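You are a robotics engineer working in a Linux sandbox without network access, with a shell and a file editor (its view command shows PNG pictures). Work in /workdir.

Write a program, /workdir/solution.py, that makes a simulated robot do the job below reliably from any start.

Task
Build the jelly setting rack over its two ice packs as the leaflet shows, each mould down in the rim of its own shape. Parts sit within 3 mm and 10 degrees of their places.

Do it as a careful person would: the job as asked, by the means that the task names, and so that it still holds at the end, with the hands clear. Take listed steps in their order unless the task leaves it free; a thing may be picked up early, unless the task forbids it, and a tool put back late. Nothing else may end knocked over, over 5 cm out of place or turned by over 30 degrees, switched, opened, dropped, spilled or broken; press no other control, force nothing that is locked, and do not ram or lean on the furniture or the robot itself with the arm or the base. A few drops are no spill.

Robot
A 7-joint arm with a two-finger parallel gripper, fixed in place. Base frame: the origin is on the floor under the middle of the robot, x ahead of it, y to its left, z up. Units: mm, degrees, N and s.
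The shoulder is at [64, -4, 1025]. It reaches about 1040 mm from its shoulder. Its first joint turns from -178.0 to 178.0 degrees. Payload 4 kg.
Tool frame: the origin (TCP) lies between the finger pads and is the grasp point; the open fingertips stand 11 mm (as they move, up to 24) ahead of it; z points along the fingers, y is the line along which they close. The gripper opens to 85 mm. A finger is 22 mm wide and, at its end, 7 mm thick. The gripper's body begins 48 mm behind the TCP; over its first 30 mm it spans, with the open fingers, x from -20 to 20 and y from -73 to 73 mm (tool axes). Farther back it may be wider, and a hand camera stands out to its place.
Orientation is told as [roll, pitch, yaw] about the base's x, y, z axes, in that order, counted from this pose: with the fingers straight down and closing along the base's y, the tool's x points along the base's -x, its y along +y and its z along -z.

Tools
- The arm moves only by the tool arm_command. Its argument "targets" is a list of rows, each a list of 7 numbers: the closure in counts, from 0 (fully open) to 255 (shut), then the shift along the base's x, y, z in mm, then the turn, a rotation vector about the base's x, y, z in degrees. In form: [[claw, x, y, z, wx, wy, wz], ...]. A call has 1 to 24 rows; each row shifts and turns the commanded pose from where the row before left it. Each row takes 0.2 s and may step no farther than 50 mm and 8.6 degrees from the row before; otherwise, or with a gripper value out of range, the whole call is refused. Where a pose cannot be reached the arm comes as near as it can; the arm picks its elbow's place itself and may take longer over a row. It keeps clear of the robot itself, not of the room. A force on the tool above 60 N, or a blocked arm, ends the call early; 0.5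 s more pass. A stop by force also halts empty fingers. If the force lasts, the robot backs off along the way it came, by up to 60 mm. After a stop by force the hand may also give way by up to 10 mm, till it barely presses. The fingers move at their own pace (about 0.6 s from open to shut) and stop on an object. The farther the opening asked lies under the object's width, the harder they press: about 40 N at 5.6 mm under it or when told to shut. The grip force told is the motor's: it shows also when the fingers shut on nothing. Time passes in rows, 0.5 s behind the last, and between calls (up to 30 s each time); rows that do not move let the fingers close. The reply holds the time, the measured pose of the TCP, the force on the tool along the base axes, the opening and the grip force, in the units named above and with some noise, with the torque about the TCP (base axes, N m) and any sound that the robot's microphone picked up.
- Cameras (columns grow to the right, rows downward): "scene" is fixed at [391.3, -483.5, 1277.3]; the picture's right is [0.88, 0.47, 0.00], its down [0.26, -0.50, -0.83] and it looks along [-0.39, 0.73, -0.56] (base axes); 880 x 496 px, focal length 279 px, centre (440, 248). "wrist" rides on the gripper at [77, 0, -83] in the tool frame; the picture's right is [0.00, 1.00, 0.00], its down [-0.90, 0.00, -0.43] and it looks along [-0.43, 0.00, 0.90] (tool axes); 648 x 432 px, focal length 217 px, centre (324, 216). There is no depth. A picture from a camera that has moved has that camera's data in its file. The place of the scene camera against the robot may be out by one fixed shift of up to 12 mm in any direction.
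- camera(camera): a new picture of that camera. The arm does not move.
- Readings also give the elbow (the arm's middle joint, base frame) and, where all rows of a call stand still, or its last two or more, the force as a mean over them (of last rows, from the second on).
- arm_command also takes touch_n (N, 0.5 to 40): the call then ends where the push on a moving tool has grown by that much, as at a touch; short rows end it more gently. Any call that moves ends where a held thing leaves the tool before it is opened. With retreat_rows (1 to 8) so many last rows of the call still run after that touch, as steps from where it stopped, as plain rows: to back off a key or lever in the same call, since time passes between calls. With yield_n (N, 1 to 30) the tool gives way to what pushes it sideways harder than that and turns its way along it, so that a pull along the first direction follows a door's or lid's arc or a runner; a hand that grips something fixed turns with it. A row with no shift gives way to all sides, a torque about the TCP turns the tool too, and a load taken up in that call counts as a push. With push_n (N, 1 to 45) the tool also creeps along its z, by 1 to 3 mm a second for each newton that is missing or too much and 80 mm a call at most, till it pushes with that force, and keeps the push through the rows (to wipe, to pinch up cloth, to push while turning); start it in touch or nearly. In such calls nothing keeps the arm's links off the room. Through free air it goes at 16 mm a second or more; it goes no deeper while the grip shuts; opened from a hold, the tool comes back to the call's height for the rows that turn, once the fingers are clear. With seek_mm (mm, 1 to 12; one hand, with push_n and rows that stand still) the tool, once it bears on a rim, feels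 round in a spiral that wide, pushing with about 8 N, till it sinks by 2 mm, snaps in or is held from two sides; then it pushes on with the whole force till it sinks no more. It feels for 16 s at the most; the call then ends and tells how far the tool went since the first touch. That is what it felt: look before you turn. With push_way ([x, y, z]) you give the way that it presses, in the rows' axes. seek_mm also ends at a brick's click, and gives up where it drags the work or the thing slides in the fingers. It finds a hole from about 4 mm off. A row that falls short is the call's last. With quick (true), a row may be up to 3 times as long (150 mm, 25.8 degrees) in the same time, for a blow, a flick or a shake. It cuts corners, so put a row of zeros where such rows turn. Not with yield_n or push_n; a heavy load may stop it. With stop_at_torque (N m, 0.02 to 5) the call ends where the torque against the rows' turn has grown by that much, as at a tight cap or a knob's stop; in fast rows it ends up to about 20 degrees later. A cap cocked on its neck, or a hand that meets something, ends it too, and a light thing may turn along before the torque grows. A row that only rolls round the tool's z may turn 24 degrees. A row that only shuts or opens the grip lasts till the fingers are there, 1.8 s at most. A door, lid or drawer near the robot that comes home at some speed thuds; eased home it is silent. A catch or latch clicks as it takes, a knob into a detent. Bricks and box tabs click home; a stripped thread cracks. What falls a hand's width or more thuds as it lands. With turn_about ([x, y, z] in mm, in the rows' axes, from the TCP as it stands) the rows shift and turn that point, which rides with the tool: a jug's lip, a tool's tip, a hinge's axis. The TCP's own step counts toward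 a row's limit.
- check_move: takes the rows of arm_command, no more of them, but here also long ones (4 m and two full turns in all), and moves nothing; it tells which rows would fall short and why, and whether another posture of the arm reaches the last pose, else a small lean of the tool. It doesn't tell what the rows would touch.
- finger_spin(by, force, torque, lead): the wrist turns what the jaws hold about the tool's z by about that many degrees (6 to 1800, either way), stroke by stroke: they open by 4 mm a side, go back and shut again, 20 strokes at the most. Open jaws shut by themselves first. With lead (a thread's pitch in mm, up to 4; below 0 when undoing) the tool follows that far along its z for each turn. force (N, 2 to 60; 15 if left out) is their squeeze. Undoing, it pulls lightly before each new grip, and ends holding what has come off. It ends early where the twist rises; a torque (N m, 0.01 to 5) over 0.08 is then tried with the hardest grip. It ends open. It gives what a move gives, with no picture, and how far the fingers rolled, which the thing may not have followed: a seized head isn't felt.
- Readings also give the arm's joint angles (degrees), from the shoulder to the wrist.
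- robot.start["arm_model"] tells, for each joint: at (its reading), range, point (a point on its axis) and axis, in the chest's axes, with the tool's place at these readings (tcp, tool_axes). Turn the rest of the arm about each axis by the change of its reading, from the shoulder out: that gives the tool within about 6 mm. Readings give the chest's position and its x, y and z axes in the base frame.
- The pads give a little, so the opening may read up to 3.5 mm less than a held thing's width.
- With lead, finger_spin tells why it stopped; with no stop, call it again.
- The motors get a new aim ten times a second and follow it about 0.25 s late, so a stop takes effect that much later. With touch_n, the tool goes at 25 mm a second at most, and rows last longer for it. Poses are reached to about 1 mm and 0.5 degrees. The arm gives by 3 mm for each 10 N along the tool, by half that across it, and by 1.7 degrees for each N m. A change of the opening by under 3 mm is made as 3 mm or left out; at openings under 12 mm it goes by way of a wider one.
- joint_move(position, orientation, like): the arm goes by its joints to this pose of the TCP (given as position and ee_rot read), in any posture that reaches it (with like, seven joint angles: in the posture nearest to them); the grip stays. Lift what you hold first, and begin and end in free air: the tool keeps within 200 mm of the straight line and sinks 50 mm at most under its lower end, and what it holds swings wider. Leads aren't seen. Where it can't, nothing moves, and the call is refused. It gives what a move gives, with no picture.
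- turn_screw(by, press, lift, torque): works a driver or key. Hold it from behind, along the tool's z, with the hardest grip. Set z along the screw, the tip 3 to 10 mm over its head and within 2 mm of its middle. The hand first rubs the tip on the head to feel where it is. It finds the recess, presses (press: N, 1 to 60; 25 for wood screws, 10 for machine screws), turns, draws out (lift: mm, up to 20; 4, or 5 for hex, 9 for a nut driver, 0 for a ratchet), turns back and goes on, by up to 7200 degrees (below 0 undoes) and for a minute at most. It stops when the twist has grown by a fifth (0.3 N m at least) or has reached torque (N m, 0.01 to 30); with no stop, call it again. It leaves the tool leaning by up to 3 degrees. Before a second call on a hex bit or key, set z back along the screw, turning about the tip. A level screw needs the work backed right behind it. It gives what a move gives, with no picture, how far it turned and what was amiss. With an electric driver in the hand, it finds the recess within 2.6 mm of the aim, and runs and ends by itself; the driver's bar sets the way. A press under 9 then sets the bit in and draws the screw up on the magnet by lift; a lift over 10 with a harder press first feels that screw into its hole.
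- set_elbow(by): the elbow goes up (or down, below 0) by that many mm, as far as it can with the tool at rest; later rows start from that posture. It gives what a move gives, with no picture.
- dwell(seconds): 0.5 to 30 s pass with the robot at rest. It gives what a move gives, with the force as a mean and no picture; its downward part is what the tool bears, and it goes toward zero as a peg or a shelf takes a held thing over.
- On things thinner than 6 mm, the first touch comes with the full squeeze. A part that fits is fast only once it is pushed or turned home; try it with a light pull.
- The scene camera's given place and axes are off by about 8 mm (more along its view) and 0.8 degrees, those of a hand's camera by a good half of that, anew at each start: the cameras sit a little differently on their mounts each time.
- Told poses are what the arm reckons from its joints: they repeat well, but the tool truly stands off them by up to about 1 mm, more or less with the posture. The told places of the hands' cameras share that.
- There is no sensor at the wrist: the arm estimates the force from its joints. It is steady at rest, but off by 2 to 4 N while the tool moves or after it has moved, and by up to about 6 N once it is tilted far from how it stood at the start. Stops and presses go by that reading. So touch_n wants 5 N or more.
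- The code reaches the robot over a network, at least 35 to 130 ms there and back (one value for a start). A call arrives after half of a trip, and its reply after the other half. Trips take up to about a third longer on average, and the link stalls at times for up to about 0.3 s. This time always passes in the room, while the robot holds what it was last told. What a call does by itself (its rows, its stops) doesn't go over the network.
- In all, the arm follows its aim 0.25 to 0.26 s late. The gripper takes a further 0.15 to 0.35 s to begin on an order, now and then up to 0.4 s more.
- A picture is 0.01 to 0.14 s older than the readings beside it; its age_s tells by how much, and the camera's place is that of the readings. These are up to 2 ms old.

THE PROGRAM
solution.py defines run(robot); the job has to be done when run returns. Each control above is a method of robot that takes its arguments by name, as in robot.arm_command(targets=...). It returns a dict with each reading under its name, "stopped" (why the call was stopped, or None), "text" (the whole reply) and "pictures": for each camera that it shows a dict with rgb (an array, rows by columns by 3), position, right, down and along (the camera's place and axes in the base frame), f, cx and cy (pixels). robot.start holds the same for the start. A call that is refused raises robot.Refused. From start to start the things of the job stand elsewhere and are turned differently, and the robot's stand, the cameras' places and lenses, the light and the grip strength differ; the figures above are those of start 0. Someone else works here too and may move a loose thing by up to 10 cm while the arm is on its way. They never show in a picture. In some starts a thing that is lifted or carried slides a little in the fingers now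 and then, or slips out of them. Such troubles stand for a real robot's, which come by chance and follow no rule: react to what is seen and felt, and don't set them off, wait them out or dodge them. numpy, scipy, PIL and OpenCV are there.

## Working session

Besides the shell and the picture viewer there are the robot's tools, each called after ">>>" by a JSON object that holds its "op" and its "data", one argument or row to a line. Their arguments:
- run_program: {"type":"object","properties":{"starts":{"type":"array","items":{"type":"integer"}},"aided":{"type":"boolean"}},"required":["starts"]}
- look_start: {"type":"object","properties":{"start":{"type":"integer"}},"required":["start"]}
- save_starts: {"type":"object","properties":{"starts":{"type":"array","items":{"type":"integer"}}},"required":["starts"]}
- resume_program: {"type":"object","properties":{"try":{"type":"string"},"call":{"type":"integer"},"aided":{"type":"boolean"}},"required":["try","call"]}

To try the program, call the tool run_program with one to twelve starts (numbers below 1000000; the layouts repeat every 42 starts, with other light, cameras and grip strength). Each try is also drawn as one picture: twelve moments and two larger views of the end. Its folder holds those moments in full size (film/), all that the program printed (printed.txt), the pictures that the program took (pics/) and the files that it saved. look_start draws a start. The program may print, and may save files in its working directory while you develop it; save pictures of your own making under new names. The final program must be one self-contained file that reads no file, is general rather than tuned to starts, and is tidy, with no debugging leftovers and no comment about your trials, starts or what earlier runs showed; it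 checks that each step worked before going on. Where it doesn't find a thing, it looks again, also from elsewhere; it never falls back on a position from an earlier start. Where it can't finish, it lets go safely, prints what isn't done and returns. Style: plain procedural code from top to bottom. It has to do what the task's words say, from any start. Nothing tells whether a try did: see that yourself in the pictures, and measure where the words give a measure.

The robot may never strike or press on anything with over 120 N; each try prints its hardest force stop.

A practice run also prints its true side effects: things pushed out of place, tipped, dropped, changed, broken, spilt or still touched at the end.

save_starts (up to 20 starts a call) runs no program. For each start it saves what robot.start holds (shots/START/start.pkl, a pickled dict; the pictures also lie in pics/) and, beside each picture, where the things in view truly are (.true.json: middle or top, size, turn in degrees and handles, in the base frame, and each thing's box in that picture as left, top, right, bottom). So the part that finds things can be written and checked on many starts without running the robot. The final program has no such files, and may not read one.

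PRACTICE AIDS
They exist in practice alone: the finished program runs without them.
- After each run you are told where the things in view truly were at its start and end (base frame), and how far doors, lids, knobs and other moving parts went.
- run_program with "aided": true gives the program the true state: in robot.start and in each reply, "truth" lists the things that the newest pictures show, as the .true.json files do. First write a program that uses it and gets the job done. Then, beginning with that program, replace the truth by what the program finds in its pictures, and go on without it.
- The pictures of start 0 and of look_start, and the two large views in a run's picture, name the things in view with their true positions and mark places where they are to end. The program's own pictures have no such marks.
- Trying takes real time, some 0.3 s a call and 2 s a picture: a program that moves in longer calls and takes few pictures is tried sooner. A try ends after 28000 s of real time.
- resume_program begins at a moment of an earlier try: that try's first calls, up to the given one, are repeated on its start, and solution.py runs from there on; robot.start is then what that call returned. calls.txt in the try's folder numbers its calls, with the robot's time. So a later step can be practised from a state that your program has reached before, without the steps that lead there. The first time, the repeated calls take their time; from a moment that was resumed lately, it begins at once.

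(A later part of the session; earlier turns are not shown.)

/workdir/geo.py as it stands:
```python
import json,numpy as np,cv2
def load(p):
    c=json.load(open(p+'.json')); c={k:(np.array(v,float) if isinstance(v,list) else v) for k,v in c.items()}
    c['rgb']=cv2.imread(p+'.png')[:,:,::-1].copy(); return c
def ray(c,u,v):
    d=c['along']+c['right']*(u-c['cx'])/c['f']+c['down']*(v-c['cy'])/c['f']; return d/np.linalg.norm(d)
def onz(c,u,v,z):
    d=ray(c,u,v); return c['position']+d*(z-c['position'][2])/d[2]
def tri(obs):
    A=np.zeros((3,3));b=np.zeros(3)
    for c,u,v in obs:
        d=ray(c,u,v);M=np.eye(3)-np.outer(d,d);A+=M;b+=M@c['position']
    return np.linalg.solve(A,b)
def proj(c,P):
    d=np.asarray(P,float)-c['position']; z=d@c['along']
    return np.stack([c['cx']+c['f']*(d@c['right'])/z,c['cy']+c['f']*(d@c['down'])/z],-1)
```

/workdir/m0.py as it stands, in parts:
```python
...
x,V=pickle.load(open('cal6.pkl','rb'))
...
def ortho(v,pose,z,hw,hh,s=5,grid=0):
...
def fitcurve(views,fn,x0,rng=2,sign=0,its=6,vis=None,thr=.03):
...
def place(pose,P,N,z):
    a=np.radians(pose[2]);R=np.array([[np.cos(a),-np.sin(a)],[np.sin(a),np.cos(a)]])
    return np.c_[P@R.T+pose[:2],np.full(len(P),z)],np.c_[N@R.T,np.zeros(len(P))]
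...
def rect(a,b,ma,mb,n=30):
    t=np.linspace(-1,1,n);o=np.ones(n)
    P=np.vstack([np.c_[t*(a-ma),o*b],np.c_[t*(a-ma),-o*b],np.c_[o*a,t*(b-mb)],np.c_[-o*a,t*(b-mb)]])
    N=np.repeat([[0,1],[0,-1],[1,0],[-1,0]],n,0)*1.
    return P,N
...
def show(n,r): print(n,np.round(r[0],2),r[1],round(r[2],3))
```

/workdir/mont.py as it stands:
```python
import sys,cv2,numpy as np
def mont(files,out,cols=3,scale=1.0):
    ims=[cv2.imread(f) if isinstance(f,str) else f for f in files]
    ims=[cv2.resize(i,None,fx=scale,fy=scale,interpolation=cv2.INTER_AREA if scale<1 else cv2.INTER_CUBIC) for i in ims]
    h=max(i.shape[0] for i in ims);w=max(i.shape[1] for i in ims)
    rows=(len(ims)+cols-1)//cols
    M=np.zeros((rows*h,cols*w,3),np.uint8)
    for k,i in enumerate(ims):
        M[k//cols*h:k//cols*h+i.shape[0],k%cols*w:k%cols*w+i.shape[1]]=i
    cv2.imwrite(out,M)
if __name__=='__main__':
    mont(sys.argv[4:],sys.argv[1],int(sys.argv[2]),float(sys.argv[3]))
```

>>> {"op": "run_program", "data": {
  "starts": [6],
  "aided": true
}}

```text
start 6: the program ran to its end; ended at 204 s after 180 calls; force stops 0; side effects: none; picture: runs/005_start6/film.png
truly, at the start (base frame, mm): ice pan middle [632.0, 273.0, 759.0], turned -84.0 degrees; flat ice pack middle [454.0, 364.0, 753.0], turned -93.0 degrees; flat ice pack middle [449.0, 288.0, 753.0], turned -93.0 degrees; mould deck middle [441.0, 605.0, 761.0], turned -91.0 degrees; deep heart mould middle [527.0, 40.0, 755.0], turned -93.0 degrees; deep heart mould middle [452.0, 44.0, 755.0], turned -93.0 degrees; deep star mould middle [445.0, -106.0, 755.0], turned -93.0 degrees; deep star mould middle [602.0, 36.0, 755.0], turned -93.0 degrees; deep leaf mould middle [593.0, -114.0, 755.0],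 turned -93.0 degrees; deep leaf mould middle [518.0, -110.0, 755.0], turned -93.0 degrees; mould deck middle [597.0, 603.0, 761.0], turned -91.0 degrees; deep square mould middle [672.0, -42.0, 755.0], turned -93.0 degrees; deep square mould middle [597.0, -39.0, 755.0], turned -93.0 degrees; deep triangle mould middle [451.0, -31.0, 755.0], turned -93.0 degrees; deep triangle mould middle [680.0, 32.0, 755.0], turned -93.0 degrees; deep hexagon mould middle [522.0, -35.0, 755.0], turned -93.0 degrees
truly, at the end (base frame, mm): ice pan middle [632.0, 273.0, 759.0], turned -84.0 degrees; flat ice pack middle [454.0, 364.0, 753.0], turned -93.0 degrees; flat ice pack middle [450.0, 288.0, 753.0], turned -93.0 degrees; mould deck middle [441.0, 605.0, 761.0], turned -91.0 degrees; deep heart mould middle [528.0, 40.0, 755.0], turned -93.0 degrees; deep heart mould middle [452.0, 44.0, 755.0], turned -93.0 degrees; deep star mould middle [445.0, -106.0, 755.0], turned -93.0 degrees; deep star mould middle [602.0, 38.0, 755.0], turned -93.0 degrees; deep leaf mould middle [593.0, -113.0, 755.0], turned -92.0 degrees; deep leaf mould middle [518.0, -110.0, 755.0], turned -93.0 degrees; mould deck middle [597.0, 603.0, 761.0], turned -91.0 degrees; deep square mould middle [672.0, -42.0, 755.0], turned -93.0 degrees; deep square mould middle [597.0, -38.0, 755.0], turned -93.0 degrees; deep triangle mould middle [451.0, -31.0, 755.0], turned -93.0 degrees; deep triangle mould middle [680.0, 32.0, 755.0], turned -93.0 degrees; deep hexagon mould middle [522.0, -35.0, 755.0], turned -93.0 degrees
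manded pose now lies on the row's line, as far along as the tool got [-0.4, -1.1, 0.5] 17.7 [13.5, 32.7, -13.3, 122.8, 8.2, 6.5, 10.5]
down [462.0, 212.2, 806.9] [-0.1, 19.7, -137.9] [-0.4, -1.1, 0.5] 17.7 32.2 stopped in row 6: the force on the tool changed by as much as was asked; the commanded pose now lies on the row's line, as far along as the tool got 166.7
grip 183 [462.0, 212.2, 806.9] [-0.1, 19.7, -137.9] [-0.3, -0.9, -0.1] 23.6 0.1 None 168.2
exact [446.2 288.3 815.6] [446.3, 288.1, 815.0] [-0.2, 10.2, 176.5] [1.8, -1.9, 0.4] 63.5 0.0 None 174.6
go [446.2 288.3 770.6] reach 445 err [-0.5 -0.5 -0.3] [ 0.2 -0.1  0. ] None [0.5, -1.0, 1.0] 63.5 [48.6, 41.1, 11.1, 107.7, -0.8, 24.3, -43.4]
grip 255 [445.7, 287.9, 770.5] [-0.2, 10.2, 176.6] [0.6, -1.0, 1.0] 49.9 31.4 None 179.1
go [446.2 288.3 820.6] reach 454 err [-0.3 -0.5  0.4] [ 0.2 -0.2  0. ] None [2.1, 0.5, -1.4] 49.9 [49.2, 35.2, 12.0, 106.1, -0.1, 31.8, -43.3]
lifted [445.9, 287.8, 821.0] [-0.2, 10.2, 176.5] [2.1, 0.5, -1.4] 49.9 31.3 None 180.7
go [446.2 288.3 768.6] reach 445 err [-0.1 -0.1  1.8] [ 0.2 -0.1  0.1] stopped in row 6: the force on the tool changed by as much as was asked; the commanded pose now lies on the row's line, as far along as the tool got [0.4, -1.0, -0.2] 49.9 [48.6, 41.1, 11.1, 107.6, -0.9, 24.4, -43.3]
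down [446.1, 288.2, 770.4] [-0.2, 10.1, 176.6] [0.4, -1.0, -0.2] 49.9 31.2 stopped in row 6: the force on the tool changed by as much as was asked; the commanded pose now lies on the row's line, as far along as the tool got 183.7
grip 87 [446.1, 288.2, 770.4] [-0.1, 10.1, 176.6] [0.2, -1.1, -0.6] 56.1 0.0 None 184.9
exact [441.  598.1 827.3] [441.0, 597.9, 827.3] [0.1, 19.9, -90.7] [0.2, -1.8, -0.2] 22.0 0.0 None 192.5
go [441.  598.1 782.3] reach 623 err [-0.2 -0.7  0.1] [-0.1 -0.1  0.1] None [-0.1, -1.2, 1.8] 22.0 [42.6, 60.6, -21.9, 64.3, 10.6, 41.2, 31.1]
grip 255 [440.8, 597.6, 782.6] [0.1, 19.9, -90.7] [1.0, -1.6, 3.4] 8.1 31.4 None 196.4
go [441.  598.1 832.3] reach 629 err [-0.4  0.2 -0.1] [-0.2 -0.1  0.1] None [0.6, -1.2, -0.9] 8.1 [42.6, 56.9, -22.6, 62.3, 9.9, 46.8, 30.8]
lifted [440.6, 598.3, 832.2] [0.1, 19.8, -90.7] [0.6, -1.2, -0.9] 8.1 31.9 None 198.0
go [441.  598.1 780.3] reach 623 err [-0.3  0.5  2.3] [-0.1 -0.1  0.1] None [1.0, 0.3, 2.0] 8.1 [42.7, 60.7, -21.9, 64.0, 10.6, 41.4, 31.1]
down [440.7, 598.6, 782.6] [0.1, 19.9, -90.7] [1.0, 0.3, 2.0] 8.1 32.1 None 200.7
grip 213 [440.7, 597.5, 780.4] [0.1, 19.9, -90.7] [0.5, 0.1, 1.2] 14.3 0.1 None 201.9
```

```bash
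cd /workdir; sed -e 's/the force on the tool changed by as much as was asked; the commanded pose now lies on the row.s line, as far along as the tool got/TOUCH/' runs/005_start6/printed.txt | sed -n '12,105p' | cut -c1-150; python3 - <<'E'
import cv2,glob
from mont import mont
f=sorted(glob.glob('runs/005_start6/pics/*wrist.png'))[1:]
print(len(f))
mont([cv2.imread(f[i])[130:,84:564] for i in (3,6,7+3,12+3,17+3,22+3,27+3,32+3,37+3,27,28,38)],'view/a.png',4,1)
E
```

```text
go [ 500. -250.  900.] reach 539 err [-0.7  0.5  0.8] [-0.1  0.1  0. ] None [0.6, -1.2, 0.0] 85.2 [-27.7, 34.1, 3.1, 87.1, -1.9, 58.9, 31.2]
a [499.3, -249.5, 900.8] [0.1, -0.1, 180.0] [0.6, -1.2, 0.0] 85.2 0.1 None 9.7
dwell [499.3, -249.5, 900.8] [0.1, -0.1, 179.9] [0.6, -1.2, 0.0] 85.2 0.0 None 11.2
zero [499.4, -249.7, 900.8] [0.1, 0.0, 180.0] [0.4, -1.4, -0.2] 85.2 0.0 None 12.8
[0.3, 0, 0] [499.6, -249.9, 900.7] [0.1, 0.0, 180.0] [0.2, -1.0, 0.3] 85.2 0.1 None 13.5
[0.3, 0, 0] [500.7, -250.2, 901.2] [0.1, 0.0, 179.9] [1.8, -1.5, 0.2] 85.2 0.0 None 14.3
[0.3, 0, 0] [500.5, -250.1, 900.9] [0.1, -0.1, 179.9] [1.5, -1.7, -0.2] 85.2 0.1 None 15.0
[-0.3, 0, 0] [500.5, -250.1, 901.0] [0.1, 0.0, 179.9] [1.5, -1.7, -0.2] 85.2 0.0 None 15.8
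[-0.3, 0, 0] [499.2, -249.9, 900.8] [0.1, -0.1, 179.9] [1.3, -2.0, 0.3] 85.2 0.1 None 16.6
[0, 0.5, 0] [500.1, -249.8, 900.5] [0.1, -0.1, 179.9] [0.4, -2.0, 0.3] 85.2 0.2 None 17.3
[0, 0.5, 0] [500.2, -248.8, 900.5] [0.1, -0.1, 180.0] [0.1, -1.4, 0.5] 85.2 0.0 None 18.1
[0, -0.5, 0] [500.1, -249.9, 900.8] [0.1, 0.0, 179.9] [-0.3, -1.3, -0.1] 85.2 0.2 None 18.8
[0, 0, 0.5] [500.0, -249.8, 900.5] [0.1, -0.1, 179.9] [-0.3, -1.3, -0.1] 85.2 0.1 None 19.6
[0, 0, -0.5] [500.0, -249.7, 900.6] [0.1, -0.1, 179.9] [-0.3, -1.3, -0.1] 85.2 0.0 None 20.4
[0, 0, -0.5] [500.0, -249.8, 900.6] [0.1, -0.1, 179.9] [-0.3, -1.3, -0.1] 85.2 0.0 None 21.1
w[0.2, 0, 0] [500.0, -249.7, 900.6] [0.1, -0.1, 179.9] [-0.3, -1.3, -0.1] 85.2 0.2 None 21.9
w[-0.2, 0, 0] [500.0, -249.8, 900.6] [0.1, -0.1, 179.9] [-0.4, -1.3, -0.1] 85.2 0.1 None 22.6
w[0, 0.2, 0] [500.0, -249.7, 900.6] [0.1, -0.1, 179.9] [-0.3, -1.2, -0.1] 85.2 0.0 None 23.4
w[0, 0, 0.2] [500.0, -249.8, 900.6] [0.1, -0.1, 179.9] [-0.4, -1.2, -0.2] 85.2 0.2 None 24.2
w[0, 0, 0.2] [500.0, -249.8, 900.6] [0.1, -0.1, 179.9] [-0.3, -1.3, -0.2] 85.2 0.1 None 24.9
w[0, 0, -0.2] [500.0, -249.8, 900.6] [0.1, -0.1, 179.9] [-0.3, -1.2, -0.2] 85.2 0.0 None 25.7
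24x [499.3, -247.8, 899.7] [0.1, -0.1, 179.9] [0.5, -0.5, 0.0] 85.2 0.0 None 31.1
exact [ 420 -250  800] [420.3, -250.0, 799.8] [0.1, -0.1, 180.0] [-0.3, -1.8, 0.5] 85.2 0.0 None 34.5
grip 0 [420.3, -250.0, 799.8] [0.1, 0.0, 180.0] [-0.3, -1.9, 0.6] 85.2 0.1 None 35.3
touch [419.6, -250.1, 750.5] [0.0, -0.1, 180.0] [-1.1, -0.5, 1.7] 85.2 0.4 stopped in row 12: TOUCH 38.2
dw [419.8, -250.2, 750.6] [0.1, 0.0, 180.0] [-0.9, -0.5, 1.3] 85.2 0.4 None 39.3
up1 [419.8, -250.3, 751.8] [0.1, 0.0, 180.0] [0.0, -0.4, 0.4] 85.2 0.1 None 40.0
up1 [419.9, -250.2, 752.5] [0.1, 0.0, 180.0] [0.7, -0.8, 0.2] 85.2 0.0 None 40.8
grip 60 [420.6, -250.4, 790.0] [-0.4, 0.1, -179.6] [0.7, -1.6, 0.5] 65.1 0.1 None 42.7
touch [420.1, -250.6, 757.1] [-0.3, 0.0, -179.6] [-0.1, 0.0, 1.4] 65.1 0.3 stopped in row 9: TOUCH 45.1
dw [420.2, -250.7, 757.1] [-0.3, 0.0, -179.6] [0.2, -0.1, 0.8] 65.1 0.2 None 46.2
up1 [420.2, -249.9, 757.4] [-0.3, 0.1, -179.5] [0.5, -1.4, -1.1] 65.1 0.6 None 47.0
up1 [420.3, -249.9, 758.4] [-0.4, 0.1, -179.5] [2.1, -2.2, -1.2] 65.1 0.1 None 47.7
grip 100 [419.9, -250.5, 790.8] [0.1, 0.0, 180.0] [-0.2, -1.0, -0.5] 52.4 0.1 None 49.7
touch [420.1, -251.2, 760.5] [0.0, 0.0, 179.9] [-0.4, -0.6, 4.2] 49.9 1.7 stopped in row 8: TOUCH 51.9
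dw [419.8, -250.7, 760.4] [0.0, 0.0, 179.9] [0.5, -1.7, 0.6] 51.5 0.0 None 53.0
up1 [419.8, -250.7, 760.4] [0.0, 0.0, 179.9] [0.5, -1.7, 0.6] 51.5 0.1 None 53.8
up1 [419.7, -250.3, 761.9] [0.0, 0.0, 179.9] [0.5, 0.1, 0.8] 51.5 0.1 None 54.5
grip 140 [420.2, -250.1, 790.3] [0.0, 0.1, 180.0] [0.5, -1.3, -0.1] 38.4 0.1 None 56.5
touch [419.8, -250.0, 762.2] [0.0, 0.0, 180.0] [1.1, -1.1, 2.9] 38.4 0.2 stopped in row 8: TOUCH 58.6
dw [419.9, -250.1, 762.2] [0.0, 0.1, 180.0] [1.3, -1.2, 2.6] 38.4 0.1 None 59.6
up1 [420.0, -250.1, 763.4] [0.0, 0.1, 180.0] [0.2, -2.0, 2.1] 38.4 0.0 None 60.4
up1 [420.2, -250.2, 764.6] [0.0, 0.1, 180.0] [0.3, -1.4, 1.4] 38.4 0.2 None 61.1
grip 200 [419.8, -249.9, 789.7] [0.1, -0.1, 180.0] [1.2, -0.4, 0.9] 18.3 0.2 None 63.1
touch [419.8, -250.0, 763.8] [0.0, -0.1, 180.0] [0.5, -0.7, 0.9] 18.3 0.4 stopped in row 7: TOUCH 65.2
dw [419.9, -250.0, 763.9] [0.1, -0.1, 180.0] [0.6, -0.8, 0.2] 18.3 0.0 None 66.2
up1 [420.1, -250.1, 765.0] [0.1, -0.1, 180.0] [0.7, -1.4, 0.2] 18.3 0.1 None 67.0
up1 [420.1, -250.2, 766.0] [0.1, -0.1, 180.0] [1.0, -0.6, -0.4] 18.3 0.0 None 67.7
grip 235 [419.2, -249.7, 789.2] [0.1, -0.1, 180.0] [1.3, -1.3, 0.3] 6.8 0.1 None 69.6
touch [419.5, -249.6, 763.7] [0.1, -0.1, 180.0] [-0.9, 0.3, 1.8] 6.8 0.2 stopped in row 7: TOUCH 71.7
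dw [419.7, -249.7, 763.7] [0.1, -0.1, 180.0] [-0.5, 0.1, 1.0] 6.8 0.1 None 73.0
up1 [419.6, -249.6, 765.0] [0.1, -0.1, 180.0] [-0.2, -0.8, -0.3] 6.8 0.1 None 73.7
up1 [419.8, -249.7, 766.0] [0.1, -0.1, 180.0] [0.3, 0.4, -0.5] 6.8 0.1 None 74.5
grip 255 [420.0, -249.8, 789.9] [0.1, -0.1, 180.0] [-0.1, -1.1, 0.5] 0.0 25.7 None 76.4
touch [420.0, -249.9, 763.6] [0.1, -0.1, 180.0] [-0.3, -1.8, 1.0] 0.0 25.6 stopped in row 8: TOUCH 78.5
dw [420.2, -250.0, 763.6] [0.1, -0.1, 180.0] [0.1, -1.8, 0.3] 0.0 25.7 None 79.6
up1 [419.8, -249.9, 764.6] [0.1, -0.1, 180.0] [-0.2, -1.6, 0.1] 0.0 25.7 None 80.4
up1 [420.1, -250.1, 765.9] [0.1, -0.1, 180.0] [0.8, -0.7, -0.2] 0.0 25.5 None 81.1
time: 81.1
position: [420.1, -250.1, 765.9]
ee_rot: [0.1, -0.1, 180.0]
contact_force: [0.8, -0.7, -0.2]
torque: [-0.07, 0.06, 0.04]
gripper_width: 0.0
finger_force: 25.5
joint angles: [-33.9, 40.7, 1.4, 107.9, -1.5, 31.4, 36.2]
elbow: [285.0, -157.0, 1344.0]
joints allow a turn about the tool's z of: [270.0, -200.0]
chest position: [0.1, -0.2, 1024.8]
chest axes: [[1.0, 0.0, 0.0], [0.0, 1.0, 0.0], [0.0, 0.0, 1.0]]
exact [ 590.1 -108.7  823.5] [590.6, -107.9, 823.0] [0.1, 15.4, 117.0] [1.3, -2.3, -0.6] 45.6 0.1 None 87.1
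go [ 590.1 -108.7  778.5] reach 498 err [ 0.2  0.2 -1. ] [-0.4 -0.1 -0.1] None [0.5, -0.4, -0.4] 45.6 [10.0, 46.5, 22.7, 96.8, -6.2, 30.9, -53.1]
grip 255 [590.1, -108.3, 778.0] [0.1, 15.4, 116.9] [0.7, -0.1, 0.7] 31.6 31.8 None 91.7
go [ 590.1 -108.7  828.5] reach 506 err [-0.   0.8 -0.2] [-0.4 -0.1 -0.1] None [0.5, 0.8, -1.5] 31.6 [11.1, 41.4, 24.3, 95.2, -4.9, 37.5, -53.0]
lifted [590.1, -107.9, 828.3] [0.1, 15.4, 116.9] [0.5, 0.8, -1.5] 31.6 31.9 None 93.3
go [ 590.1 -108.7  776.5] reach 498 err [0.3 0.1 1.7] [-0.4 -0.1 -0.1] stopped in row 6: TOUCH [0.7, -1.4, 0.3] 31.6 [10.1, 46.5, 22.8, 96.8, -6.4, 30
down [590.4, -108.6, 778.2] [0.1, 15.4, 116.9] [0.7, -1.4, 0.3] 31.6 32.4 stopped in row 6: TOUCH 96.4
grip 141 [590.4, -108.6, 778.2] [0.1, 15.4, 116.9] [0.6, -1.4, -0.1] 38.1 0.1 None 97.6
exact [594.4  34.9 822.9] [594.0, 34.7, 823.3] [0.1, 19.8, -165.0] [0.1, -0.5, -0.5] 58.0 0.1 None 105.2
go [594.4  34.9 777.9] reach 434 err [-0.3 -0.2  0.1] [-0.1  0.2 -0. ] None [2.2, -2.0, -0.4] 58.0 [-4.7, 41.6, -8.1, 108.9, 3.3, 10.7, 11.4]
grip 255 [594.1, 34.8, 778.5] [0.1, 19.8, -165.0] [2.1, -1.9, -0.5] 44.3 31.6 None 109.4
go [594.4  34.9 827.9] reach 442 err [-0.4 -0.5 -0. ] [-0.1  0.2 -0. ] None [0.8, -0.7, -0.3] 44.3 [-5.6, 35.7, -9.3, 107.2, 2.7, 18.2, 11.5]
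lifted [594.0, 34.4, 827.9] [0.1, 19.8, -165.0] [0.8, -0.7, -0.3] 44.3 31.0 None 111.0
go [594.4  34.9 775.9] reach 434 err [ 0.1 -0.2  2.6] [-0.2  0.1  0. ] None [-0.9, -1.2, 4.3] 44.3 [-4.5, 41.6, -8.0, 108.8, 3.3, 10.7, 11.3]
down [594.5, 34.7, 778.5] [0.2, 19.8, -164.9] [-0.9, -1.2, 4.3] 44.3 31.2 None 113.7
grip 105 [594.4, 34.6, 778.5] [0.1, 19.8, -164.9] [-0.3, -1.2, -0.1] 49.9 0.0 None 115.6
exact [528.  40. 821.] [527.9, 39.3, 820.4] [-0.1, -0.1, -93.1] [1.3, -1.5, -0.2] 49.9 0.1 None 122.7
go [528.  40. 776.] reach 474 err [-0.6  0.5 -0.8] [ 0.   0.1 -0.1] None [0.5, -0.4, 2.1] 49.9 [-9.9, 44.9, -22.9, 100.6, 25.4, 39.9, 60.1]
grip 255 [527.8, 40.3, 776.0] [0.0, 0.0, -92.8] [0.1, -0.4, 1.0] 36.0 32.2 None 127.1
go [528.  40. 826.] reach 483 err [-0.2 -0.3 -0.3] [0.  0.  0.2] None [1.6, -0.9, -0.5] 36.0 [-11.9, 39.9, -25.8, 98.7, 22.7, 46.6, 62.7]
lifted [527.8, 39.7, 825.7] [0.0, 0.0, -92.8] [1.6, -0.9, -0.5] 36.0 32.3 None 128.7
go [528.  40. 774.] reach 473 err [-0.3  0.1  1.8] [0.  0.  0.2] stopped in row 6: TOUCH [2.2, 0.4, 0.1] 36.0 [-9.9, 44.8, -22.9, 100.6, 25.5, 39.8, 6
down [527.7, 40.1, 775.8] [0.0, 0.0, -92.8] [2.2, 0.4, 0.1] 36.0 31.2 stopped in row 6: TOUCH 131.8
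grip 129 [527.8, 40.1, 775.8] [0.0, 0.0, -92.8] [2.4, 0.4, -0.5] 42.5 0.1 None 133.2
42
```

View /workdir/view/a.png

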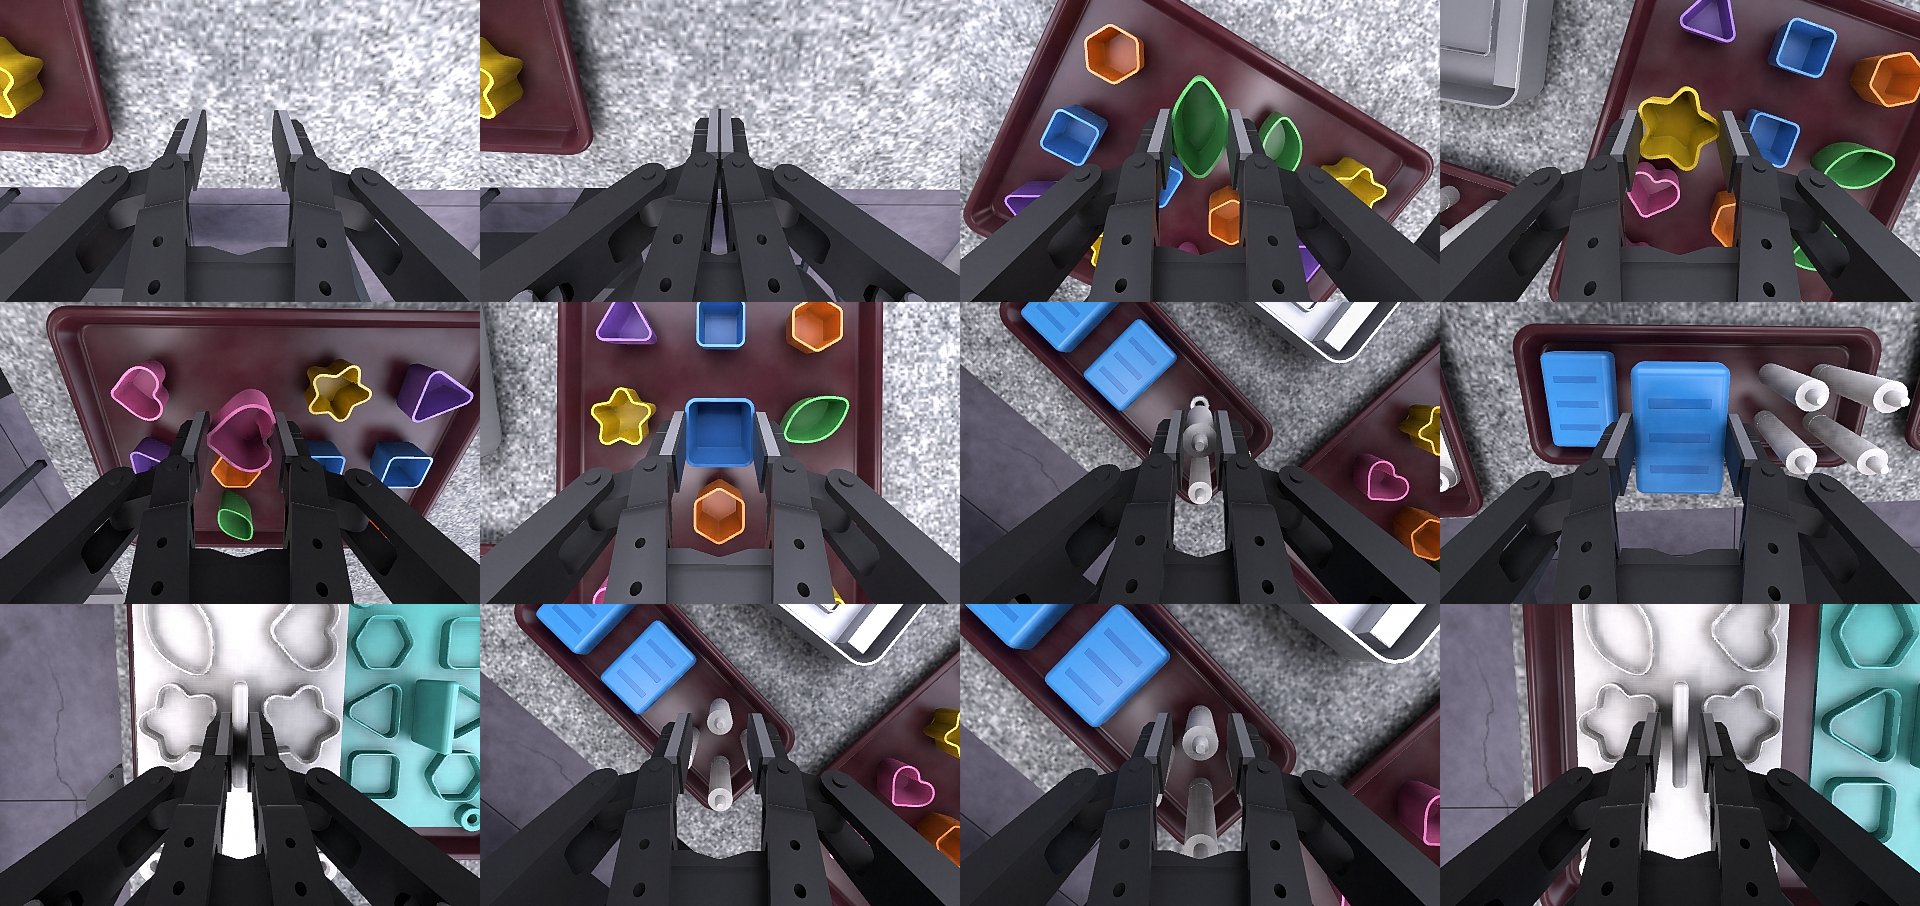

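```bash
cd /workdir
python3 - <<'E' 2>&1 | tail -12
from m0 import *
np.set_printoptions(suppress=True,linewidth=200)
q=np.array([448.99,288.13,-93.49])
def st(x):
    P,N=rect(x[0],x[1],1.5,1.5,10)
    return place(q,np.vstack([P+[0,k*x[2]] for k in(-1,0,1)]),np.vstack([N]*3),x[3])
show('stripes',fitcurve([14,15,16,17,18,8],st,[15,3,20,763],1.5,1,thr=.01))
show('pack bottom',fitcurve([14,15,16,17,18,20,8,12,1,4],lambda x:place(q,*rect(25,37.5,8,8),x[0]),[745],2,-1,vis=lambda v,P,N:((P-v['c'])*N).sum(1)<-30))
show('pack top',fitcurve([14,15,16,17,18,20,8,12,1,4],lambda x:place(q,*rect(25,37.5,8,8),x[0]),[761],2,-1,vis=lambda v,P,N:((P-v['c'])*N).sum(1)>20))
L=pickle.load(open('runs/005_start6/log.pkl','rb'))
ims=[ortho(V[17],q,763,32,45,5,10)]
for i in (10,15,20,25,30):
    ims.append(cv2.resize(L[i]['pictures']['wrist']['rgb'][195:325,258:388,::-1],None,fx=3.5,fy=3.5,interpolation=cv2.INTER_CUBIC))
ims.append(L[40]['pictures']['wrist']['rgb'][:,100:550,::-1])
# leaflet: lower edge and top edge in the first exploring run
from geo import load,tri
a=load('runs/003_start0/pics/002_wrist');b=load('runs/003_start0/pics/016_wrist')
f=lambda u,v:(648-u,432-v)
for A,B in (((198,196),(66,105)),((456,197),(413,106)),((177,403),(0,385)),((476,404),(436,384))): print(tri([(a,*f(*A)),(b,*f(*B))]).round())
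mont(ims,'view/a.png',4,1)
E
```

```text
stripes [ 15.71   2.57  18.72 763.08] 720 0.186
pack bottom [746.71] 188 0.192
pack top [759.71] 576 0.198
[ 960.  501. 1013.]
[ 961.   85. 1011.]
[816. 503. 753.]
[830.  74. 730.]
```

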